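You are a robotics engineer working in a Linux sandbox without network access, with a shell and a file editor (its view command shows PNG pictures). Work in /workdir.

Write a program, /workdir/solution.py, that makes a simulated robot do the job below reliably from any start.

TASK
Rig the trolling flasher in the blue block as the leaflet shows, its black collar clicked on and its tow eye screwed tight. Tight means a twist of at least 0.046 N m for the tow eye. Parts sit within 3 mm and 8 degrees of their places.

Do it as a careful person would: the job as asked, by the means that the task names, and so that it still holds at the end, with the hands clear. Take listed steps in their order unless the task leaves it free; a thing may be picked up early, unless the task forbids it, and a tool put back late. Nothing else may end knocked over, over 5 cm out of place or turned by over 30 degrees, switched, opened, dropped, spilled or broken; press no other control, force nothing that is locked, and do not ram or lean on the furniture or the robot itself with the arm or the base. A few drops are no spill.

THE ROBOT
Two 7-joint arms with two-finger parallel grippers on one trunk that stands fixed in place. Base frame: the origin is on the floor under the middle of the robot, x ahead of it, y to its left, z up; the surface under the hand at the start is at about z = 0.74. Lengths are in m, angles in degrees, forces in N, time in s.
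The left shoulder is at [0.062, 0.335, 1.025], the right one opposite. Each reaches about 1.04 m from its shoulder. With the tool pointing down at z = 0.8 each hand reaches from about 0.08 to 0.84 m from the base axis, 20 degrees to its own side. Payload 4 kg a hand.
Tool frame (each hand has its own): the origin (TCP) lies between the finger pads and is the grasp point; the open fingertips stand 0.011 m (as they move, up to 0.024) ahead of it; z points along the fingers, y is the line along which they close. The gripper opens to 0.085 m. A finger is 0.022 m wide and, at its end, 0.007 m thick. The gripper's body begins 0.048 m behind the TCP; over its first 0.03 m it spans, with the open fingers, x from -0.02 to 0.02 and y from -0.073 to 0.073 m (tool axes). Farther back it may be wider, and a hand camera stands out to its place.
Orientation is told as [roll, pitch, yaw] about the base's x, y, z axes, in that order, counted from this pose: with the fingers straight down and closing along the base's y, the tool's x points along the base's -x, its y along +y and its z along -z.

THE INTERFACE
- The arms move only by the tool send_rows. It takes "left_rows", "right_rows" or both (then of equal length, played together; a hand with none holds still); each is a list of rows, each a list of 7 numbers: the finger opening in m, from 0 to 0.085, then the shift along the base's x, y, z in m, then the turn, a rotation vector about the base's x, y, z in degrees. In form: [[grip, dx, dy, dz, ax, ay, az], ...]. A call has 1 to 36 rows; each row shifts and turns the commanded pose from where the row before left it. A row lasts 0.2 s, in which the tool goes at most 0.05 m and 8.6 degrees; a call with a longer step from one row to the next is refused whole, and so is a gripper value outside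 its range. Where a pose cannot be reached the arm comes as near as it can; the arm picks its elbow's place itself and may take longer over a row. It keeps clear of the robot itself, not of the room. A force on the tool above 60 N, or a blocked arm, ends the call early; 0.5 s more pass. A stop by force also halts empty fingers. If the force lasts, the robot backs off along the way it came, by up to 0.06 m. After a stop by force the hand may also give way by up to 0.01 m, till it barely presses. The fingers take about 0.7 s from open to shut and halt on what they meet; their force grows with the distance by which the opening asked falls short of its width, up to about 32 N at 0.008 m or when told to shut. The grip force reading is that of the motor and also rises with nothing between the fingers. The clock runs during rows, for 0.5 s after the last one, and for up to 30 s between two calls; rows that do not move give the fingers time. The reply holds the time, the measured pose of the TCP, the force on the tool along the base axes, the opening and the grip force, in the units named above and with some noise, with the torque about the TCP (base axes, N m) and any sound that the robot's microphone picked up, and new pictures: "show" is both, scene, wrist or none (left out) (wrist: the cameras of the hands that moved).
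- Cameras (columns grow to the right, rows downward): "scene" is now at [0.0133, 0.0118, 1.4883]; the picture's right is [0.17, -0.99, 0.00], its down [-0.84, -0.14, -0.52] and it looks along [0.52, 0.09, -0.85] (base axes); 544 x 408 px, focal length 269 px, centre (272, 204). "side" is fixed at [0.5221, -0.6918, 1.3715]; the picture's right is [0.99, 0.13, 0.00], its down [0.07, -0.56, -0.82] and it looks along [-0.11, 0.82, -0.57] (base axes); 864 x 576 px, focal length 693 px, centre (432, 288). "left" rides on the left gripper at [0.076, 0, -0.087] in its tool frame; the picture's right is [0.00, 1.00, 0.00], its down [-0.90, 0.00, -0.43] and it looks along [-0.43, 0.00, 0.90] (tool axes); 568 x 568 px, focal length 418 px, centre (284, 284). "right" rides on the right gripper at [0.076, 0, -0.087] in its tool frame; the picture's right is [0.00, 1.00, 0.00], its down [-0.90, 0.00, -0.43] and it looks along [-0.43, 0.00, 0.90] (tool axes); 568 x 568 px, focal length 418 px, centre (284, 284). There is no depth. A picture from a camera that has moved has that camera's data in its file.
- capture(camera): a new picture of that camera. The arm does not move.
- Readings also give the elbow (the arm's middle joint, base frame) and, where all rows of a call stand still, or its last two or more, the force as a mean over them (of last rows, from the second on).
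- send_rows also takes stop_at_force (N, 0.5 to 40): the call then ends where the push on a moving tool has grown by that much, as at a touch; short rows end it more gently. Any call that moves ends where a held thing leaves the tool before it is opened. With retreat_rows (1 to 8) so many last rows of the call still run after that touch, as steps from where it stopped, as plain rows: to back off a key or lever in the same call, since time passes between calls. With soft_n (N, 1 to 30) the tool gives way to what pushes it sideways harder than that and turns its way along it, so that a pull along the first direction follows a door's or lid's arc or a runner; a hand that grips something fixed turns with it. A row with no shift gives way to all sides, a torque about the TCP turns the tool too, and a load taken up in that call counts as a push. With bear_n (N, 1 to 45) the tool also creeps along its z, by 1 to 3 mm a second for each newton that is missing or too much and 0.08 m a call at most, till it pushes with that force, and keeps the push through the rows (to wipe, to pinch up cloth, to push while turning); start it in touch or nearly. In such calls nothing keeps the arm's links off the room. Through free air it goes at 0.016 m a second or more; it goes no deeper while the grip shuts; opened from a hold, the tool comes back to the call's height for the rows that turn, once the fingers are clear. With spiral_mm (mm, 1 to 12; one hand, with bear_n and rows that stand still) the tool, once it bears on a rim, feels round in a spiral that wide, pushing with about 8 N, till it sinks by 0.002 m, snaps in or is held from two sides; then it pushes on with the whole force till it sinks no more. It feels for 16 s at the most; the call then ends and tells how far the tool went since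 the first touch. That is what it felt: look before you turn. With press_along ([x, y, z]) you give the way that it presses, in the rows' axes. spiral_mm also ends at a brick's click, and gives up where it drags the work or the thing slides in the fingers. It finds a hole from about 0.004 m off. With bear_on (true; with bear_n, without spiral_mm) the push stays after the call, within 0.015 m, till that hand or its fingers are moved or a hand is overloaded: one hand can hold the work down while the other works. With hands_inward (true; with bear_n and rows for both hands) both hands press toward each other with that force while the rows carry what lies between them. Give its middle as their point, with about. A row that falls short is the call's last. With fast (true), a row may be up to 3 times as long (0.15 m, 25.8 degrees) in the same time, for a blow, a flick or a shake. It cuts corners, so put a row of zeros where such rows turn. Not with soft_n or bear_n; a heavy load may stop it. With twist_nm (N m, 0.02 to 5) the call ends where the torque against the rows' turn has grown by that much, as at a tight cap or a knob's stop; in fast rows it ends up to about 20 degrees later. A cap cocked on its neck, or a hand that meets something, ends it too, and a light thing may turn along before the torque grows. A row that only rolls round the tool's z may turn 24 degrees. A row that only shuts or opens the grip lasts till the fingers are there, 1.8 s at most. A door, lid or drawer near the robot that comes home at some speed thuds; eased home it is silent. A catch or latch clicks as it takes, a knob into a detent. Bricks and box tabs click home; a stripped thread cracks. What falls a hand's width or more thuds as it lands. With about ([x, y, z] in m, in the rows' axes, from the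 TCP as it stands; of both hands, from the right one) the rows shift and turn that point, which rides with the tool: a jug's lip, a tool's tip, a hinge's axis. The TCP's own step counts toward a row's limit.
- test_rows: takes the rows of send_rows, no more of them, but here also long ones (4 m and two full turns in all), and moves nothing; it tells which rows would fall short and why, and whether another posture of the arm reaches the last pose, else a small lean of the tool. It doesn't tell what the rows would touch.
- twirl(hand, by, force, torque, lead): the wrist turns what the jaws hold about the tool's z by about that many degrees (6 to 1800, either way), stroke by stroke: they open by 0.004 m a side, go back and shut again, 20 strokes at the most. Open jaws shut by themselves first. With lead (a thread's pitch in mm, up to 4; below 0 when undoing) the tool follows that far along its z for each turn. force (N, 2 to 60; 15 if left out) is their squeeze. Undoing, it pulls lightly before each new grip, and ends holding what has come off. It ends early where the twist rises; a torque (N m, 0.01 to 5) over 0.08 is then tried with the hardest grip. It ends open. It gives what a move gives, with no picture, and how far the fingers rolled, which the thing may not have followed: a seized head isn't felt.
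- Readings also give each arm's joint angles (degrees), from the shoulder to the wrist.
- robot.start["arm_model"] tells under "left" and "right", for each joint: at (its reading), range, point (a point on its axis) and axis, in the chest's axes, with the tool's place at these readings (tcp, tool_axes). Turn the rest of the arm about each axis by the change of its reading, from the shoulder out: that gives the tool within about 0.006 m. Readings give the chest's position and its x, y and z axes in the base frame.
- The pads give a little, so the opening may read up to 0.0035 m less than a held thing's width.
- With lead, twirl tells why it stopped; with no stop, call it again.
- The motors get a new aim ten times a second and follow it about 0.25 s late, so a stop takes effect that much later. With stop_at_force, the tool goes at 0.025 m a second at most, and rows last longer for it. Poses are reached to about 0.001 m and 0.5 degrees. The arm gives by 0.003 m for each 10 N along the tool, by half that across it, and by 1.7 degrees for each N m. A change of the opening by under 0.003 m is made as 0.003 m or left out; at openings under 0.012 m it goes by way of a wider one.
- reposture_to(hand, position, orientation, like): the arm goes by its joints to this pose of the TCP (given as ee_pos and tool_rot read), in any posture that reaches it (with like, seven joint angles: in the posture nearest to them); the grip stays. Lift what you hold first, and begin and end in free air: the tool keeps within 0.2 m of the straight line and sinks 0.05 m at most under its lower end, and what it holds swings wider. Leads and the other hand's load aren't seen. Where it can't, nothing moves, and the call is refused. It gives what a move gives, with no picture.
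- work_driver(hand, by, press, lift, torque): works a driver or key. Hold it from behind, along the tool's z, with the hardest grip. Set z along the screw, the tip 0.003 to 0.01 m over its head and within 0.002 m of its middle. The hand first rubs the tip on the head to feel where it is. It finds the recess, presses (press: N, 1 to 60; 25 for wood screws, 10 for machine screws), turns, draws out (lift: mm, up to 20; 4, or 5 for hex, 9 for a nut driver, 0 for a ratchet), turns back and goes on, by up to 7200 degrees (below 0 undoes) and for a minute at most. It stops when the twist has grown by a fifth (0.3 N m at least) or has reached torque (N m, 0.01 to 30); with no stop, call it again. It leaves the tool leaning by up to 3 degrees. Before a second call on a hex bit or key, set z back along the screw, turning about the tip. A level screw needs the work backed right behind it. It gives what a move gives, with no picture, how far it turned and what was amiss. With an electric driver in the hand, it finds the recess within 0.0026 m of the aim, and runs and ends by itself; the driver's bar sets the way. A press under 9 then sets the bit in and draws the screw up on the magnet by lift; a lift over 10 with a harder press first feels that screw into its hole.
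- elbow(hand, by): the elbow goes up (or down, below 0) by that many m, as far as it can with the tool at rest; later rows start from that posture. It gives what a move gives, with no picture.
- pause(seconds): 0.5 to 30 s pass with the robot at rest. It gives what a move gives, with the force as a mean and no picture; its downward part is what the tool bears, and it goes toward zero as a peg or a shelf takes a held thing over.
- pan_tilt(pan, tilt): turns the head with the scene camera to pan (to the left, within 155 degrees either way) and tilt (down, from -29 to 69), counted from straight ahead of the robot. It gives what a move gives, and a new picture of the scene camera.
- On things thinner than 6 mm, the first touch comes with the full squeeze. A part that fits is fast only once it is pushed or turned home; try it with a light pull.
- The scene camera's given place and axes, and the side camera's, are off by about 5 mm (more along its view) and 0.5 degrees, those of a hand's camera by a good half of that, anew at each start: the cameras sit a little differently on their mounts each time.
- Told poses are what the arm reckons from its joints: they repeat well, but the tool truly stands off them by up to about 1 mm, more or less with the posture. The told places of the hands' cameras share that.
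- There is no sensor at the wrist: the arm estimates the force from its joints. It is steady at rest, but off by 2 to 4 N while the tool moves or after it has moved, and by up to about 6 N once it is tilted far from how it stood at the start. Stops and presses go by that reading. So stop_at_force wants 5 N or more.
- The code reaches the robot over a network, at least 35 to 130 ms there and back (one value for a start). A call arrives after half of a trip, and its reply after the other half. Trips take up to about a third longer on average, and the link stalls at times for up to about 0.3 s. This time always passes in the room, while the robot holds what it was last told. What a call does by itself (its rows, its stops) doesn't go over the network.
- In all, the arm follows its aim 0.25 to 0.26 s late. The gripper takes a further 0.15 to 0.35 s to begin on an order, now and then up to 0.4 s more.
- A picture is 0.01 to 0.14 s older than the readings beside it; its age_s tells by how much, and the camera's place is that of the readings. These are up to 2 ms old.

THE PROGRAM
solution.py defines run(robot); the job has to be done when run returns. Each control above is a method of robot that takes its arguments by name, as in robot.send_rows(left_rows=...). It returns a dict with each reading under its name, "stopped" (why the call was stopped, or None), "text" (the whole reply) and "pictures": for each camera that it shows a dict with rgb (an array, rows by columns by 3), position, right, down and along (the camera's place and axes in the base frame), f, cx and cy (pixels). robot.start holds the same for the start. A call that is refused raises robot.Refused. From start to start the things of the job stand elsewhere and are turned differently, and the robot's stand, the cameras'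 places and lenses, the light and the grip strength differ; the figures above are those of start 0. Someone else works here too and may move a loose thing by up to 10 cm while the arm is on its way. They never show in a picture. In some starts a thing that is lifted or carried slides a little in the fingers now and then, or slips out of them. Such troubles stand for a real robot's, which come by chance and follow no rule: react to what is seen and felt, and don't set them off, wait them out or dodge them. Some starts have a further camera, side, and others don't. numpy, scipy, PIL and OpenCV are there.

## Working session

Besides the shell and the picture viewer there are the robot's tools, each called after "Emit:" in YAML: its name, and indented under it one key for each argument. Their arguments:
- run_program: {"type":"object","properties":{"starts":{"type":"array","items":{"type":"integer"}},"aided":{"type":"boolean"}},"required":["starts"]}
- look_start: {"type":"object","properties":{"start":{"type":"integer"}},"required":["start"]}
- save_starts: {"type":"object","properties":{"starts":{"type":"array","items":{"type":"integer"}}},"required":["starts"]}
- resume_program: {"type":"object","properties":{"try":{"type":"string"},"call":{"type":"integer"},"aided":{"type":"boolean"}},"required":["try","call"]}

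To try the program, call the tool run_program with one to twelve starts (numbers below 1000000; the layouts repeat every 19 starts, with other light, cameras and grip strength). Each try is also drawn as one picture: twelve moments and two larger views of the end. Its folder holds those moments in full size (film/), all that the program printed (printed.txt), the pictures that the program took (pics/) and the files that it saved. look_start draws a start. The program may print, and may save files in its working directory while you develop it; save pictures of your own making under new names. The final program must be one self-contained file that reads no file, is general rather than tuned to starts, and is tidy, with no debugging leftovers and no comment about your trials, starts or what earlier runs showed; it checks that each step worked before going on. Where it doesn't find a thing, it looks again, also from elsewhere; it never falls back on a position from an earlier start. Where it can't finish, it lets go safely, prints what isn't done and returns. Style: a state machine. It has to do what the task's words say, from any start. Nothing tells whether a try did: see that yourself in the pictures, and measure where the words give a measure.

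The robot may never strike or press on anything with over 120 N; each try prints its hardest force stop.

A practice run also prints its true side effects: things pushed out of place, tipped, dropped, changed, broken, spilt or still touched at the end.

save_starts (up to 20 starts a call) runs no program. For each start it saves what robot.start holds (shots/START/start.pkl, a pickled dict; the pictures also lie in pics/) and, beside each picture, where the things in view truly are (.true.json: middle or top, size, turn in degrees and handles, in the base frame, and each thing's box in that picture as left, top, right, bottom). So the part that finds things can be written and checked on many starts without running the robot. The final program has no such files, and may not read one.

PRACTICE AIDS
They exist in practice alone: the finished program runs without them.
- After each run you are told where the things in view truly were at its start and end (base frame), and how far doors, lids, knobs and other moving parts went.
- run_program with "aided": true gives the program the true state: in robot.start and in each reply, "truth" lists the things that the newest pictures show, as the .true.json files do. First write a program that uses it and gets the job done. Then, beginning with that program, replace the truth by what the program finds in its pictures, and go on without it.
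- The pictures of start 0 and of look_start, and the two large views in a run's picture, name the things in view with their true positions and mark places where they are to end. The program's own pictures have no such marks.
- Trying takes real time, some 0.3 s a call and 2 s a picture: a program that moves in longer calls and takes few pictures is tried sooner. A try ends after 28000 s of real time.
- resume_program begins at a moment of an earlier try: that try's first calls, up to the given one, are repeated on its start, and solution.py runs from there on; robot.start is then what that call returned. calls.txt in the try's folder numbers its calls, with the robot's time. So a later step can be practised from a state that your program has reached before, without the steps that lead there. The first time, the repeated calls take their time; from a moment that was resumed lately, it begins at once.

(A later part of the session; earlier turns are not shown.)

```bash
cd /workdir && sed -n 420,899p src/g_job.py
```

```text
    def slides(self):
        """Turns and shifts that bring the flat part on, the best first.

        Straight to a place at the edge where it can be taken; else to a bare spot on the way; else away from what hems it in.
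        """
        part, cloud, rim = self.part, self.bench.cloud(self.part), self.part.cloud
        beside = cloud[(cloud[:, 2] < rim[:, 2].max() + 0.006) & (cloud[:, 2] > rim[:, 2].min() - 0.003)]
        hindrances = cKDTree(np.r_[beside[:, :2], [[0, 0]]])

        def gaps(start, end):
            return np.array([hindrances.query(move(rim)[:, :2], distance_upper_bound=0.03)[0].min(initial=0.03)
                             for move in slide_path(part.middle, start, end, 0.008)])

        def free(start, end):
            gap = gaps(start, end)
            return np.all(gap > np.minimum(gap[0] - 1.5 * MM + 0.5 * MM * np.arange(len(gap)), 4 * MM))

        here, goals = (0, np.zeros(3)), []
        for goal in self.edge_places() if rim[:, 2].max() < BOARD_Z + 0.009 else ():
            there = Thing(part.kind, slide_path(part.middle, goal, goal)[-1] @ part.pose, True)
            there.pose = part.shape.resting(levelled(there.pose.R), there.middle, BOARD_Z)
            if gaps(goal, goal)[0] > 5 * MM and any(self.grasps(there)):
                goals.append(goal)
                if free(here, goal):
                    yield goal
        spots = [spot for spot, _ in self.free_spots(-0.02) if self.untried(spot)]
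        for shift, goal in itertools.product(sorted([(spot - part.middle) * [1, 1, 0] for spot in spots], key=norm), goals[:12]):
            via = next((via for via in ((goal[0], shift), (0, shift)) if free(here, via) and free(via, goal)), None)
            if via:
                yield via
        nudges = [(0, 0.045 * heading(az)) for az in range(0, 360, 20) if self.bench.inset(part.middle + 0.045 * heading(az)) > 0.025]
        yield from sorted(nudges, key=lambda nudge: -gaps(here, nudge).mean())

    def fingertips_on(self, moves):
        """Arms and paths of the hand with which two fingertips can lead the flat part through moves, the best first."""
        part, options = self.part, []
        cloud, boxes = self.bench.cloud(part), hand_boxes(SLIDING_GRIP)
        top = at_height(part.middle, part.cloud[norm((part.cloud - part.middle)[:, :2]) < 0.022, 2].max())
        sides = azimuth(part.pose.axis) + np.array([90, -90]) if part.shape is LEAF else range(0, 360, 30)
        for az, tilt in itertools.product(sides, (0, 25, -25, 50)):
            start = pinching(top, hand(az, tilt), np.array([-np.sign(tilt) * PAD_HALF, 0, fingertip(SLIDING_GRIP)]))
            path = [move @ start for move in moves]
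            if all(self.bench.room(pose, boxes, cloud) > 2 * MM for pose in [start.shifted(UP * 0.03), *path]):
                options += [(self.effort(arm, start) + self.strain(arm, path[-1]) + abs(tilt) / 10, arm, path) for arm in self.arms]
        return [option[1:] for option in sorted(options, key=lambda option: option[0])]

    def slide_flat(self):
        """Slides a flat part under two fingertips, since it can be taken only where it juts out."""
        part = self.part
        if self.bench.inset(part.middle) > 0.045:
            self.useless.append(part.middle)
        for slide in itertools.islice(self.slides(), 150):
            moves = slide_path(part.middle, (0, np.zeros(3)), slide)
            for arm, path in self.fingertips_on(moves):
                if self.reaches(arm, path[0].shifted(UP * 0.06), *path):
                    arm.set_grip(SLIDING_GRIP, rest=3)
                    if self.go(arm, path[0].shifted(UP * 0.03), path):
                        self.arm = arm
                        self.lead(path)
                        pose = moves[-1] @ part.pose
                        part.pose = part.shape.resting(levelled(pose.R), pose(part.shape.middle), BOARD_Z)
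                        part.measured = False
                        return self.approach
        raise Trouble("there is no way to slide the %s" % part.kind.name)

    def lead(self, path):
        """Sets the fingertips down at the start of a path and leads them along it under a light push."""
        arm = self.arm
        arm.settle(path[0].shifted(UP * 0.008))
        arm.slide(-UP * 0.012, step=0.001, stop_at_force=6)
        log(arm, "touch", path[0])
        arm.press(6, -UP)
        for first in range(1, len(path), 7):
            poses = [Pose(at_height(pose.p, arm.aim.p[2]), pose.R) for pose in path[first:first + 7]]
            arm.press(6, -UP, *poses, rest=0, turn_step=1.5)
            log(arm, "led", poses[-1])
        arm.slide(UP * 0.03, step=0.005)

    # ------------------------------------------------------------ the shaft

    def ways_to_block(self, arm, held):
        """For either way round of the tab, the tool's poses: two to look from, at the slot's mouth, in it, and drawn back."""
        goals = [self.block.pose @ Pose(UP * BLOCK.height, spin(angle)) @ held.inverse() for angle in (0, 180)]
        for goal in sorted(goals, key=lambda pose: self.strain(arm, pose)):
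            looks = [goal.shifted(UP * 0.025 + way * goal.R[:, 1]) for way in (0.045, -0.045)]
            yield *looks, goal, goal.shifted(-UP * TAB_DEPTH), goal.shifted(self.way_out(goal) + UP * 0.007)

    def stand_shaft(self):
        """Puts the shaft's tab into the block's slot."""
        arm, block = self.arm, self.block
        for first, second, goal, *rest in self.ways_to_block(arm, arm.held):
            if self.go(arm, first, [second, goal, *rest]):
                break
        else:
            return self.lay_aside()
        views, prior = [arm.look(), arm.look(second)], block.pose
        rough = best_move(BLOCK, prior, views, shifts(*LEVEL * 0.005))
        block.pose, share = fit(BLOCK, rough, views, [0.003, 0.003, 0.0002], [0.01, 0.01, 2])
        note("block", block, prior, share, views)
        goal, mouth = block.pose @ prior.inverse() @ goal, block.pose.p[2] + BLOCK.height
        arm.move(goal.shifted(UP * 0.015), step=0.02)
        for along, across in ((0, 0), (1.5, 0), (-1.5, 0), (0, 1.2), (0, -1.2), (3, 0), (-3, 0), (0, 2.4), (0, -2.4)):
            arm.settle(goal.shifted(block.pose.R @ [along * MM, across * MM, 0.004]), arm.held.p)
            depth = self.work_tab_in(mouth)
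            if depth > TAB_DEPTH - 0.003:
                self.let_go(Pose(block.pose(UP * (BLOCK.height - TAB_DEPTH)), block.pose.R))
                self.shaft, self.felt = self.part, True
                return self.draw_back
            arm.slide(UP * (depth + 0.006), step=0.005)
        raise Trouble("the shaft does not go into the block")

    def work_tab_in(self, mouth):
        """Lowers the tab; where it sticks in the slot, twists it to and fro under a push. Tells how deep it has got."""
        arm = self.arm
        depth, twist = mouth - self.lower(TAB_DEPTH + 0.008, force=8)[2], 0
        log(arm, "in %.1f" % (depth / MM))
        for angle in (0, 2, -2, 4, -4, 7, -7, 0):
            if not 0.5 * MM < depth < TAB_DEPTH - 0.003:
                break
            foot = arm.pose(arm.held.p)
            arm.press(12 if depth < 0.005 else 20, -UP, swung(arm.aim, foot, angle - twist))
            depth, twist = mouth - arm.pose(arm.held.p)[2], angle
            log(arm, "twisted %d: %.1f" % (angle, depth / MM))
        if depth > TAB_DEPTH - 0.003:
            arm.press(15, -UP)
            log(arm, "home %.1f" % ((mouth - arm.pose(arm.held.p)[2]) / MM))
        return depth

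    def measure_shaft(self, views):
        """Measures the shaft's lean from the sides of its bare upper stretch."""
        height, last = self.stack_height(), self.rig[-1]
        pieces = [Rod(max(height / MM + 1, 150), SHAFT.height / MM - 0.5)]
        if SHAFT.height - height < 0.04:
            pieces += last.shape.raised(height - last.shape.height)
        bare = Shape(*pieces)
        upright = Pose(self.shaft.pose.p, self.block.pose.R)
        pivot = UP * TAB_DEPTH / 2
        rough = best_move(bare, upright, views, np.c_[np.zeros((2, 3)), LEVEL * np.radians(2.6)], pivot)
        pose, share = fit(bare, rough, views, 0.0001, [1.5, 1.5, 0.01], reaches=(2, 2), pivot=pivot)
        note("shaft", Thing(Kind("rod", bare, "", 0, 223, 0), pose), upright, share, views)
        if share < 0.45:
            raise Trouble("the shaft's tip is not to be seen")
        self.shaft.pose = Pose(upright.p, pose.R)

    def stack_height(self, count=None):
        """How far up the shaft the parts on it reach, or the first of them."""
        return 25 * MM + sum(thing.kind.rise for thing in self.rig[1:count])

    def on_axis(self, thing):
        """Where a rigged thing sits if the shaft stands plumb."""
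        height = self.stack_height(self.rig.index(thing)) - thing.kind.sink
        return Pose(self.shaft.pose.p + UP * height, spin(thing.pose.yaw))

    def on_shaft(self, height, az):
        """The tool pose that has the held part's foot at a height on the shaft, with the camera side toward az."""
        held, shaft = self.arm.held, self.shaft.pose
        axis = -UP if self.part.shape is EYE else held.axis
        R = hand(az, upright_tilt(axis))
        return pinching(shaft(UP * height), swing(R @ axis, shaft.axis) @ R, held.p)

    def lower_on_shaft(self, height, **options):
        """Lowers the held part along the shaft toward a height, and tells how far above that it has stopped."""
        shaft, arm = self.shaft.pose, self.arm
        foot = self.lower(shaft.local(arm.pose(arm.held.p))[2] - height, -shaft.axis, **options)
        log(arm, "lowered to %.1f: %.1f short" % (height / MM, (shaft.local(foot)[2] - height) / MM))
        return shaft.local(foot)[2] - height

    # ------------------------------------------------------------ parts that go on the shaft

    def looks_at_tip(self, az):
        """Two poses from which the camera sees the shaft's tip beside the held part."""
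        over = self.on_shaft(SHAFT.height + 0.014, az)
        back = -np.sign(hand_angles(over.R)[1] - 5) * heading(az)
        reach = max(0.045, norm(self.part.shape.corners[:, :2]).max() + 0.02)
        if back @ heading(az) > 0:
            reach = 0.015
        return [over.shifted(reach * back + way * heading(az + 90)) for way in (0.045, -0.045)]

    def can_thread(self):
        """Whether the hand clears the shaft and the parts on it, as the part now sits in the fingers."""
        tilt = upright_tilt(self.arm.held.axis)
        return 44 < tilt < 70 or -42 < tilt < -26

    def sides(self, seat):
        """From where the hand can come to the shaft, the best first; after a trouble, rather from another side."""
        arm = self.arm
        cloud, boxes = self.bench.cloud(self.part, *self.rig), hand_boxes(spread_for(arm.width))
        sides = np.arange(-180, 180, 10.0)
        if self.part.shape in (STAR, CARRIER):
            twist = (self.on_shaft(seat, 0) @ arm.held).yaw
            sides = self.block.pose.yaw - twist + np.arange(0, 360, 90)
        options = []
        for az in sides:
            low, looks = self.on_shaft(seat, az), self.looks_at_tip(az)
            away = low.shifted(self.way_out(low) + UP * 0.02)
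            gap = min(self.bench.room(pose, boxes, cloud) for pose in (low, away))
            if gap > 3 * MM:
                cost = self.effort(arm, low) + max(self.strain(arm, pose) for pose in looks) + max(0, 0.02 - gap) / 0.003
                cost += 5 * (self.troubles > 0 and self.side is not None and abs(wrap(az - self.side)) < 25)
                options.append((cost, az, (looks[0].shifted(UP * 0.02), *looks, self.on_shaft(SHAFT.height, az), low, away)))
        for _, az, poses in sorted(options, key=lambda option: option[0]):
            if self.reaches(arm, *poses):
                yield az, poses[1:]

    def way_out(self, pose):
        """The level step that takes open fingers off the shaft."""
        return -0.06 * unit(pose.axis * [1, 1, 0])

    def thread(self):
        """Puts the held part over the shaft's tip."""
        arm, shape = self.arm, self.part.shape
        top, seat, self.felt = SHAFT.height, self.seat_height(), False
        for self.side, poses in itertools.islice(self.sides(seat), 8 * self.can_thread()):
            if self.go(arm, poses[0], poses[1:]):
                break
        else:
            return self.lay_aside()
        views = [arm.look(), arm.look(poses[1])]
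        self.measure_shaft(views)
        self.check_hold(views)
        if not self.can_thread():
            return self.lay_aside()
        arm.move(self.on_shaft(top + 0.014, self.side), step=0.02)
        arm.settle(self.on_shaft(top + 0.004, self.side), arm.held.p)
        log(arm, "settled", self.on_shaft(top + 0.004, self.side))
        arm.heard = ""
        entry = min(0.014, top - seat - 0.002)
        if self.lower_on_shaft(top - entry, force=8) > max(entry - 0.005, 0.002):
            raise Trouble("the %s does not go over the shaft" % self.part.kind.name)
        note("entered", Thing(self.part.kind, arm.pose @ arm.held), None, 0, [arm.look()])
        return self.seat

    def seat(self):
        """Lowers the part onto the one below and lets go. If it slips, it slides there by itself."""
        arm, part = self.arm, self.part
        try:
            self.descend(self.seat_height())
            if part.shape is COLLAR:
                self.push_till_click()
        except Trouble:
            if arm.load:
                raise
        self.let_go(Pose(self.shaft.pose(UP * self.seat_height()), (arm.pose @ arm.held).R))
        return self.press_collar if part.shape is COLLAR and not self.clicked else self.draw_back

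    def seat_height(self):
        return self.stack_height() - self.part.kind.sink

    def descend(self, seat):
        """The star and the collar have to find the bush's boss on their way down, the hood the tips of the leaves."""
        arm, shape = self.arm, self.part.shape
        wide_bore = shape in (STAR, COLLAR)
        if SHAFT.height - seat > 0.035:
            self.lower_on_shaft(seat + 0.018, step=0.005, force=10)
        for offset in np.r_[np.zeros((1, 3)), circle(4) * 1.2 * MM]:
            if wide_bore:
                arm.settle(self.on_shaft(seat + 0.013, self.side).shifted(offset), arm.held.p)
            else:
                arm.slide(offset)
            above = self.lower_on_shaft(seat - 0.005, step=0.0012, force=6) - 0.005
            if above < (0.0045 if shape is COLLAR else 0.003):
                self.felt = above > -0.003
                return
            arm.slide(UP * 0.008 - offset * (not wide_bore), step=0.004)
        raise Trouble("the %s does not go down to its place" % self.part.kind.name)

    def push_till_click(self):
        arm = self.arm
        for force in (18, 30, 45):
            arm.heard = ""
            try:
                arm.press(force, -self.shaft.pose.axis, rest=8)
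            finally:
                self.clicked = "snap" in arm.heard or "click" in arm.heard
            log(arm, "pushed %d" % force)
            if self.clicked:
                return

    def press_collar(self):
        """Presses the collar down with the fingertips, one on each side of the bush's boss, till it clicks."""
        arm, gap = self.arm, 0.017
        corner = np.array([-PAD_HALF, 0, fingertip(gap)])
        arm.slide(UP * 0.018, step=0.008)
        arm.grip = gap
        for back in (1.0, 3.0, -1.0):
            pose = pinching(self.part.pose(UP * COLLAR.height) - back * MM * heading(self.side), hand(self.side, THREAD_TILT), corner)
            arm.move(pose.shifted(UP * 0.02), step=0.01)
            arm.settle(pose.shifted(UP * 0.012), corner, rise=6 * MM)
            arm.slide(-UP * 0.015, step=0.0012, stop_at_force=8)
            log(arm, "touch", pose)
            self.push_till_click()
            arm.slide(UP * 0.012, step=0.005)
            if self.clicked:
                break
        return self.draw_back

    def draw_back(self):
        """Takes the fingers off the shaft and looks whether the part is in its place."""
        arm, part = self.arm, self.part
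        lifted = arm.aim.shifted(UP * 0.015)
        arm.move(lifted, step=0.008)
        arm.grip = max(arm.grip, 0.04)
        view = arm.look(lifted.shifted(self.way_out(lifted) + UP * 0.01), step=0.02)
        seen = presence(part, view, self.bench.board)
        note("rigged", part, None, seen, [view])
        return self.count_in() if seen > PLAIN or self.felt else self.check_shaft

    def check_shaft(self):
        """Looks whether a part that has slipped over the shaft has come down to its place."""
        arm, part = self.arm, self.part
        part.pose = Pose(self.shaft.pose(UP * self.seat_height()), self.block.pose.R)
        pose = Pose(part.pose.p + UP * 0.035 - 0.06 * heading(self.side), hand(self.side, THREAD_TILT))
        arm.set_grip(0.06, rest=3)
        self.travel(arm, pose)
        view = arm.look()
        turns = [Thing(part.kind, part.pose @ Pose(R=spin(angle))) for angle in range(0, 90, 8 if part.shape in (STAR, CARRIER) else 90)]
        seen, part.pose = max([(presence(each, view, self.bench.board), each.pose) for each in turns], key=lambda each: each[0])
        note("checked", part, None, seen, [view])
        if seen < PLAIN:
            self.bench.forget(part)
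            return self.survey
        return self.press_collar if part.shape is COLLAR and not self.clicked else self.count_in()

    # ------------------------------------------------------------ the leaves

    def leaf_seat(self, slot, turned=0.0):
        return self.rigged(CARRIER)[0].pose @ Pose(R=spin(90 * slot + turned)) @ Pose(LEAF_SEAT)

    def place_rotor(self, pose):
        self.rigged(CARRIER)[0].pose = pose
        for leaf in self.rigged(LEAF):
            leaf.pose = self.leaf_seat(leaf.slot)

    def measure_rotor(self, views):
        carrier = self.rigged(CARRIER)[0]
        pivot, prior = UP * 0.021, self.on_axis(carrier)
        turned = best_move(CARRIER, prior, views, np.array([[0, 0, 0, 0, 0, 0.7], [0, 0, 0.001, 0, 0, 0]]), pivot)
        fits = [fit(CARRIER, pose, views, [0.002, 0.002, 0.0005], [0.5, 0.5, 5], pivot=pivot) for pose in (prior, turned)]
        pose, share = max(fits, key=lambda each: each[1])
        note("rotor", Thing(carrier.kind, pose), carrier.pose, share, views)
        self.place_rotor(pose)

    def over_slot(self, slot, turned=0.0):
        """The tool poses in which the held leaf is brought to a slot, the last with the leaf in its seat."""
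        seat = self.leaf_seat(slot, turned)
        goal = seat @ self.arm.held.inverse()
        return [goal.shifted(UP * 0.03 + seat.R @ [0.015, 0.02, 0]), goal.shifted(UP * 0.028), goal]

    def slot_leaf(self):
        arm, part = self.arm, self.part
        empty = set(range(4)) - {leaf.slot for leaf in self.rigged(LEAF)}
        for slot in sorted(empty, key=lambda slot: self.strain(arm, self.over_slot(slot)[1])):
            poses = self.over_slot(slot)
            if self.go(arm, poses[0], poses[1:]):
                break
        else:
            raise Trouble("no slot for the leaf is within reach")
        self.measure_rotor([arm.look(), arm.look(poses[1])])
        goal, seat = self.over_slot(slot)[-1], self.leaf_seat(slot)
        arm.settle(goal.shifted(seat.axis * 0.022), arm.held.p, rise=6 * MM)
        note("over", Thing(part.kind, arm.pose @ arm.held), None, 0, [arm.look()])
        foot = self.lower(0.026, -seat.axis, step=0.0012, force=6)
        log(arm, "in", goal)
        if foot[2] > seat.p[2] + 0.005:
            raise Trouble("the leaf does not go into its slot")
        part.slot = slot
        self.turn_rotor(empty - {slot})
        self.let_go(self.leaf_seat(slot))
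        arm.slide(UP * 0.025, step=0.008)
        view = self.glance(arm, part.pose.R @ [0.012, 0.03, 0], part.pose.R @ [0.012, -0.03, 0])
        found, share = fit(LEAF, part.pose, [view], 0.001, 3)
        note("rigged", Thing(part.kind, found), part.pose, share, [view])
        return self.count_in()

    def turn_rotor(self, empty):
        """Turns the carrier by the leaf in the fingers: to bring an empty slot near, at last to square it with the block."""
        arm, carrier = self.arm, self.rigged(CARRIER)[0]
        askew = wrap(carrier.pose.yaw - self.block.pose.yaw, 90)
        options = []
        for angle in np.arange(-90, 91, 15 if empty else 90) - askew:
            strain = min([self.strain(arm, self.over_slot(slot, angle)[1]) for slot in empty], default=0)
            options.append((max(0, strain - 1.5) + abs(angle) / 90, angle))
        start = carrier.pose.inverse() @ arm.aim.shifted(UP * 1.5 * MM)
        for _, angle in sorted(options):
            arc = [carrier.pose @ Pose(R=spin(each)) @ start for each in np.linspace(0, angle, int(abs(angle) / 4) + 2)]
            if self.roomy(arm, arm.chain.follow(arm.joints, arc + spread([arc[-1], arc[-1].shifted(UP * 0.04)]))):
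                if abs(angle) > 2:
                    arm.move(*arc, rest=1)
                    log(arm, "turned %.0f" % angle)
                    self.place_rotor(carrier.pose @ Pose(R=spin(angle)))
                return

    # ------------------------------------------------------------ the tow eye

    def start_eye(self):
        """Sets the tow eye on the shaft's tip."""
        arm, top = self.arm, SHAFT.height
        az = azimuth(self.shaft.pose.p - arm.chain.shoulder)
        over = self.on_shaft(top + 0.015, az)
        looks = [over.shifted(-0.01 * heading(az) + way * heading(az + 90)) for way in (0.04, -0.04)]
        self.travel(arm, looks[0], [looks[1], self.on_shaft(top - 0.012, az)])
        views = [arm.look(), arm.look(looks[1])]
        self.measure_shaft(views)
        self.check_hold(views)
        arm.move(self.on_shaft(top + 0.014, az), step=0.02)
        arm.settle(self.on_shaft(top + 0.004, az), arm.held.p)
        short = self.lower_on_shaft(top - 0.012, step=0.001, force=6)
        note("ontip", Thing(self.part.kind, arm.pose @ arm.held), None, 0, [arm.look()])
        if not 0.0015 < short < 0.0135:
            raise Trouble("the tow eye does not sit on the shaft's tip")
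        return self.tighten

    def twirl(self, by):
        """Screws the tow eye on, and tells whether it has come tight."""
        arm = self.arm
        try:
            arm.read(self.robot.twirl(hand=arm.name, by=by, force=25, torque=TIGHT, lead=PITCH))
        except self.robot.Refused:
            arm.take_stock()
        arm.aim, arm.grip = arm.pose, arm.opening
        log(arm, "twirl")
        if arm.opening < 0.008:
            raise Trouble("the tow eye has come off the shaft")
        return "torque asked for" in (arm.reply["stopped"] or "")

    def tighten(self):
        arm, start = self.arm, self.arm.pose.p[2]
        arm.load = None
        tight = any(self.twirl(240) for _ in range(20)) and self.twirl(60)
        self.part.pose = Pose(self.shaft.pose(UP * (SHAFT.height - 0.007)), self.shaft.pose.R)
        arm.set_grip(0.04, rest=3)
        arm.slide(UP * 0.04, step=0.01)
        note("tight", self.part, None, start - arm.pose.p[2] + 0.04, [self.glance(arm, [0, 0.03, 0])])
        if not tight:
            raise Trouble("the tow eye does not come tight")
        return self.count_in()

    # ------------------------------------------------------------ troubles and the end

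    def lay_aside(self):
        return self.put_back if self.part.kind.perch else self.set_down

    def recover(self):
        """Gets clear. A part still in the fingers is tried again, at times with a new grip; a lost one is looked for."""
        arm, part = self.arm, self.part
        if not arm:
            return self.survey
        arm.take_stock()
        over_shaft = arm.lost and self.shaft and self.from_block(arm.lost(part.shape.middle)) < 0.03
        if arm.lost:
            self.bench.forget(part)
        if not arm.load:
            arm.lost = None
            arm.set_grip(max(arm.grip, spread_for(arm.width)), rest=3)
        self.leave(arm)
        if arm.load:
            return self.place() if self.troubles % 3 else self.lay_aside()
        return self.check_shaft if over_shaft and self.side is not None and part.shape not in (LEAF, EYE) else self.survey

    def finish(self):
        """Puts down what is held, takes the hands away and tells what is left undone."""
        for step in (lambda: self.lay_aside()(), self.set_down, self.let_down):
            with contextlib.suppress(Trouble, self.robot.Refused):
                if self.arm and self.arm.load:
                    self.leave(self.arm)
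                    step()
        for arm in self.arms:
            with contextlib.suppress(Trouble, self.robot.Refused):
                self.park(arm)
        left = ORDER[len(self.rig):] + ["clicking the collar on"] * (bool(self.rigged(COLLAR)) and not self.clicked)
        print("Not done: %s." % ", ".join(left) if left else "The flasher is rigged.")

    def let_down(self):
        """Lowers what is held onto whatever is below, and lets go."""
        self.lower(self.arm.pose.p[2] - TABLE_Z, step=0.004)
        self.let_go(self.arm.pose @ self.arm.held)


def run(robot):
    Rigger(robot).run()
```

```bash
cd /workdir && cat src/e_motion.py src/f_grasp.py
```

```text
# ---------------------------------------------------------------- moving about

PARKED = np.array([0.0, 0, 0, 52, 0, 95, 0])


def joint_line(a, b, step):
    return np.linspace(a, b, int(abs(b - a).max() / step) + 2)[1:]


class Mover:
    """Takes the hands from place to place, clear of the things on the bench and of the walls round it.

    Long ways are made by the joints, short ones by rows.
    """

    def __init__(self, robot):
        self.robot = robot
        self.arms = [Arm(robot, "right"), Arm(robot, "left")]
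        self.bench = None

    def hull(self, arm):
        """Boxes round a hand and what it holds."""
        boxes = hand_boxes(arm.opening if arm.load else max(arm.grip, arm.opening))
        if not arm.load:
            return boxes
        points = arm.held(arm.load.shape.cloud)
        cells = np.floor(points / 0.025) @ [1, 100, 10000]
        lumps = [points[cells == cell] for cell in np.unique(cells)]
        return np.concatenate([boxes, [[lump.min(0) - MM, lump.max(0) + MM] for lump in lumps]])

    def roomy(self, arm, track):
        """Whether the forearm and hand keep off the walls, the robot and what stands tall, along a joint path."""
        if track is None:
            return False
        cloud = self.bench.cloud(arm.load)
        tall = cloud[cloud[:, 2] > 0.92][::3]
        posts = np.array([[0, 0], *[each.chain.shoulder[:2] for each in self.arms]])
        here = arm.chain.forward(arm.joints)[1][3:, :2].max(0)
        walls = np.maximum(self.bench.board.p[:2] + WALLS, here + 0.02)
        for q in track[::-2]:
            tool, points, _ = arm.chain.forward(q)
            forearm, fist = np.linspace(points[3], points[5], 6), np.linspace(points[5], tool.p, 5)
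            limb = np.concatenate([forearm, fist])
            if np.any(limb[:, :2] > walls) or points[3, 2] < arm.chain.shoulder[2] + 0.07:
                return False
            if norm(limb[:, :2]).min() < 0.16 or norm(fist[:, None, :2] - posts).min() < 0.15:
                return False
            if len(tall) and norm(forearm[:, None] - tall).min() < 0.075:
                return False
        return True

    def postures(self, arm, poses):
        """Postures at the first of some poses, from which the arm can go through the others."""
        path = spread(poses)
        return (q for q in arm.chain.postures(poses[0]) if self.roomy(arm, arm.chain.follow(q, path)))

    def reaches(self, arm, *poses):
        return next(self.postures(arm, poses), None) is not None

    def clear(self, arm, poses, margin):
        boxes, cloud = self.hull(arm), self.bench.cloud(arm.load)
        return all(min(self.bench.room(pose, boxes, cloud), self.bench.headroom(pose, boxes)) > margin for pose in poses)

    def free_above(self, arm, pose):
        """The lowest pose over a given one that has free air all round, as far as the arm reaches."""
        for _ in range(30):
            higher = pose.shifted(UP * 0.01)
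            if self.clear(arm, [pose], 0.028) or norm(arm.chain.wrist(higher)) > 0.715:
                break
            pose = higher
        return pose

    def passable(self, arm, stops):
        """Whether the arm can go by its joints from stop to stop."""
        if any(q is None for q in stops):
            return False
        track = np.concatenate([joint_line(a, b, 2.5) for a, b in zip(stops, stops[1:])])
        if not self.roomy(arm, track) or not all(arm.chain.within(q) for q in stops[1:]):
            return False
        tools = [arm.chain.forward(q)[0] for q in track]
        ends = np.array([arm.chain.forward(stops[0])[0].p, tools[-1].p])
        return all(self.clear(arm, [tool], min(0.025, norm(ends - tool.p).min() / 4)) for tool in tools[::-1])

    def joint_route(self, arm, goal):
        """The stops of the lowest way by the joints that touches nothing, or None."""
        start = arm.joints
        routes = [[start, goal]]
        for height in (0.9, 0.98, 1.05, 1.11, 1.17):
            a, b = arm.chain.lifted(start, height), arm.chain.lifted(goal, height)
            routes += [[start, a, goal], [start, b, goal], [start, a, b, goal]]
        routes += [[start, a, PARKED, b, goal], [start, PARKED, goal]]
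        for lift, bend in itertools.product((15, 30, 45), (0, 20, -15)):
            c, d = (q - [0, min(lift, q[1] + 15), 0, -bend, 0, 0, 0] for q in (start, goal))
            routes += [[start, c, b, goal], [start, a, d, goal], [start, c, d, goal], [start, c, PARKED, d, goal]]
        return next((stops for stops in routes if self.passable(arm, stops)), None)

    def ride(self, arm, stops, goal):
        """Goes along a route in hops that keep the tool near a straight line."""
        hops = [q for a, b in zip(stops, stops[1:]) if abs(b - a).max() > 1 for q in arm.chain.hops(a, b)]
        poses = [arm.chain.forward(q)[0] for q in hops[:-1]] + [goal]
        for pose, q in zip(poses, hops):
            if not arm.reposture(pose, q):
                half = (arm.joints + q) / 2
                if not (arm.reposture(arm.chain.forward(half)[0], half) and arm.reposture(pose, q)):
                    return False
        return True

    def glance(self, arm, *steps):
        """A picture from the first of some nearby places that the hand can get to, else from where it is."""
        for step in steps:
            path = spread([arm.aim, arm.aim.shifted(step)])
            if norm(arm.chain.wrist(path[-1])) < 0.722 and self.roomy(arm, arm.chain.follow(arm.joints, path)):
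                if self.clear(arm, path[-1:], 0.004):
                    return arm.look(path[-1], step=0.015)
        return arm.look()

    def look_down(self, arm, eye, target):
        """A picture taken from eye, or from a little farther out, toward a target; None if the arm can't get there."""
        arm.grip = OPEN
        for ahead, az in itertools.product((0, 0.04, 0.08), (0, 40, -40)):
            place = eye + [ahead, 0, 0]
            along = unit(target - place)
            right = unit(np.cross(along, heading(az)))
            if self.go(arm, Pose(place, np.c_[right, np.cross(along, right), along]) @ arm.mount.inverse()):
                return arm.look()
        return None

    def sweep(self, turn_number):
        """Pictures from above along the whole board, each half by the hand on its side; each turn from other places."""
        board, views = self.bench.board, []
        for k, y in enumerate(np.linspace(0.41, -0.41, 7 + turn_number % 3)):
            eye = board([(0.08, -0.05)[(k + turn_number) % 2], y, 0.4])
            views.append(self.look_down(self.arms[int(y > 0.01)], eye, board([-0.03 * (turn_number % 2), 0.8 * y, 0])))
        return [view for view in views if view]

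    def leave(self, arm):
        """Rises into free air."""
        risen = self.free_above(arm, arm.aim)
        if risen is not arm.aim:
            arm.move(risen, step=0.02)

    def go(self, arm, goal, then=()):
        """Brings a hand to a goal, in a posture from which it can go on through the poses of then; tells if it did."""
        for other in self.arms:
            if other is not arm:
                self.park(other)
        if norm(goal.p - arm.aim.p) < 0.2 and norm(rotvec(goal.R @ arm.aim.R.T)) < 0.6:
            if self.clear(arm, spread([arm.aim, goal])[1:], 0.005):
                if self.roomy(arm, arm.chain.follow(arm.joints, spread([arm.aim, goal, *then]))) and arm.move(goal):
                    return True
        self.leave(arm)
        entry = self.free_above(arm, goal)
        if not self.clear(arm, spread([entry, goal]), 0.002):
            return False
        for q in self.postures(arm, [entry, goal, *then]):
            stops = self.joint_route(arm, q)
            if stops and self.ride(arm, stops, entry) and (entry is goal or arm.move(goal, step=0.02)):
                return True
        return False

    def travel(self, arm, goal, then=()):
        if not self.go(arm, goal, then):
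            raise Trouble("the %s arm finds no way" % arm.name)

    def park(self, arm):
        """Folds an arm up out of the way."""
        if abs(arm.joints - PARKED)[[1, 3, 5]].max() < 8 and norm(arm.pose.p - arm.chain.forward(PARKED)[0].p) < 0.03:
            return
        self.leave(arm)
        stops = self.joint_route(arm, PARKED)
        if not (stops and self.ride(arm, stops, arm.chain.forward(PARKED)[0])):
            raise Trouble("the %s arm cannot make way" % arm.name)


# ---------------------------------------------------------------- ways to take a part

TILTS = np.arange(-38, 63, 4.0)  # at which the hand can work close over the board


def spread_for(width):
    """The opening with which the fingers go round a part."""
    return min(OPEN, width + 0.012)


def landing(kind, held, width):
    """How best to let a held part go over a level floor: its cost, the tool's pose and whether the part will stand."""
    leans = np.array([lean(hand(0, tilt) @ held.axis) for tilt in TILTS])
    stands = leans.min() < kind.rock
    misses = leans if stands else abs(leans - kind.lying)
    corners, options = box_corners(hand_boxes(spread_for(width))), []
    for tilt, miss in zip(TILTS, misses):
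        if miss < (kind.rock if stands else misses.min() + 10):
            pose = kind.shape.resting(hand(0, tilt) @ held.R, np.zeros(3), 0.0) @ held.inverse()
            drop = max(0.0, -pose(corners)[:, 2].min())
            options.append((drop / MM + 4 * (miss / max(kind.rock, 5)) ** 2, pose.shifted(UP * (drop + 0.3 * MM)), stands))
    return min(options, key=lambda option: option[0])


class Grasp:
    """A way to take a thing: the hand's axes and a spot in the thing's frame, and the point between the pads for it.

    With a final one the thing can go straight to its place; else it is set down first.
    """

    def __init__(self, pose, axes, spot, pinch, width, cost=0.0, final=True):
        self.pose, self.spot, self.width, self.cost, self.final = pose, spot, width, cost, final
        self.tool, self.pinch = pinching(spot, axes, pinch), pinch


def grasps_of(part, floor):
    if part.shape is SHAFT:
        return shaft_grasps(part)
    if part.flat:
        return itertools.chain(standing_grasps(part) if part.stands else (), rim_grasps(part))
    return standing_grasps(part) if part.stands else lying_grasps(part, floor)


def shaft_grasps(part):
    """Ways to take the lying shaft: near its tab and deep in the fingers, as far as what is under it allows."""
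    kind, down = part.kind, azimuth(-part.pose.R[2])
    holds, dips = kind.hold + np.array([0, -10, 15, 35, 60, 90]) * MM, np.array([11, 7, 5, 3.8, 2.8]) * MM
    for axes, bother in ((hand(down, kind.tilt), 0), (hand(down + 180, -40), 8)):
        tilt = hand_angles(part.pose.R @ axes)[1]
        for hold, dip in itertools.product(holds, dips):
            cost = bother + (kind.dip - dip) / MM + abs(hold - kind.hold) / 0.008
            yield Grasp(part.pose, axes, UP * hold, pinch_point(kind.width, dip, tilt), kind.width, cost)


def standing_grasps(part):
    """Ways to take a part that stands."""
    kind, spot = part.kind, UP * part.kind.hold
    for angle in kind.spins:
        yield Grasp(part.pose, hand(angle, kind.tilt), spot, pinch_point(kind.width, kind.dip, kind.tilt), kind.width)
        for tilt, x in ((0, 0), (0, 7), (0, -7), (0, 8.5), (0, -8.5), (25, -6)) if not kind.perch else ():
            pinch = pinch_point(kind.width, kind.dip, tilt, x * MM)
            yield Grasp(part.pose, hand(angle, tilt), spot, pinch, kind.width, 14 + abs(x) / 7, False)


def rim_grasps(part):
    """Ways to take a fallen leaf or star by its rim, some way out from its middle, where there is air under it."""
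    if part.shape is LEAF:
        upper = np.array([0, np.sign(part.pose.R[2, 1]), 0])
        face = np.c_[UP, np.cross(upper, UP), upper]
        for out, (az, tilt) in itertools.product(range(0, 22, 2), ((0, -20), (0, -13), (0, -28), (180, 42))):
            width = 2 * leaf_half_width(out) * MM
            pinch = np.array([np.sign(tilt) * PAD_HALF, 0, fingertip(width) - 4 * MM])
            yield Grasp(part.pose, face @ hand(az, tilt), LEAF.middle + UP * out * MM, pinch, width, 10 + out / 4, False)
    else:
        for angle, out, back, tilt in itertools.product(part.kind.spins, range(0, 22, 2), (0, 180), (35, 52)):
            width = 2 * star_half_width(out + 5) * MM
            spot = heading(angle) * out * MM + UP * part.kind.hold
            yield Grasp(part.pose, hand(angle + back, tilt), spot, pinch_point(width, 5 * MM, tilt), width, 10 + out / 2, False)


def lying_grasps(part, floor):
    """Ways to take a part that has fallen over: across its axis, by its ends or, if nothing else fits, askew."""
    kind = part.kind
    for pose in part.ends():
        toward = azimuth(pose.axis)
        ways = [(az, UP * kind.hold, kind.width) for az in toward + np.arange(0, 360, 180 if lean(pose.axis) < 160 else 30)]
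        if kind.reversible:
            ways.append((toward + 90, kind.shape.middle, kind.shape.height))
        for az, spot, width in ways:
            dip = min(pose(spot)[2] - floor - 0.7 * MM, 10 * MM)
            for tilt in (58, 52, 40, 28, 16, 8, 0, -8, -16, -24, -31, -38):
                for x in (-7, -3.5, 0, 3.5, 7) + (-8.5, 8.5) * (tilt == 0):
                    pinch = pinch_point(width, dip, tilt, x * MM)
                    cover = fingertip(width) - pinch[2]
                    if cover < 2.5 * MM:
                        continue
                    grasp = Grasp(pose, pose.R.T @ hand(az, tilt), spot, pinch, width, max(0, 4 * MM - cover) / MM + abs(x) / 14)
                    held = grasp.tool.inverse()
                    on_shaft = upright_tilt(held.axis)
                    threads = kind.shape in (BEAD, KEEL, TUBE, CONE) and (50 < on_shaft < 67 or -39 < on_shaft < -30)
                    if threads and abs(held.axis[1]) < 0.1:
                        grasp.cost += 2 * (on_shaft < 0)
                    else:
                        cost, _, stands = landing(kind, held, width)
                        grasp.cost, grasp.final = grasp.cost + cost + (6 if stands else 20), False
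                    yield grasp
    for az, (tilt, x) in itertools.product(range(0, 360, 15), ((0, -8.5), (0, 0), (0, 8.5), (30, -6), (52, -7))):
        across = (part.cloud - part.middle) @ heading(az + 90)
        spot = part.middle + heading(az + 90) * (across.max() + across.min()) / 2
        pinch = pinch_point(np.ptp(across), spot[2] - floor - 0.7 * MM, tilt, x * MM)
        yield Grasp(part.pose, part.pose.R.T @ hand(az, tilt), part.pose.local(spot), pinch, np.ptp(across), 45, False)
```

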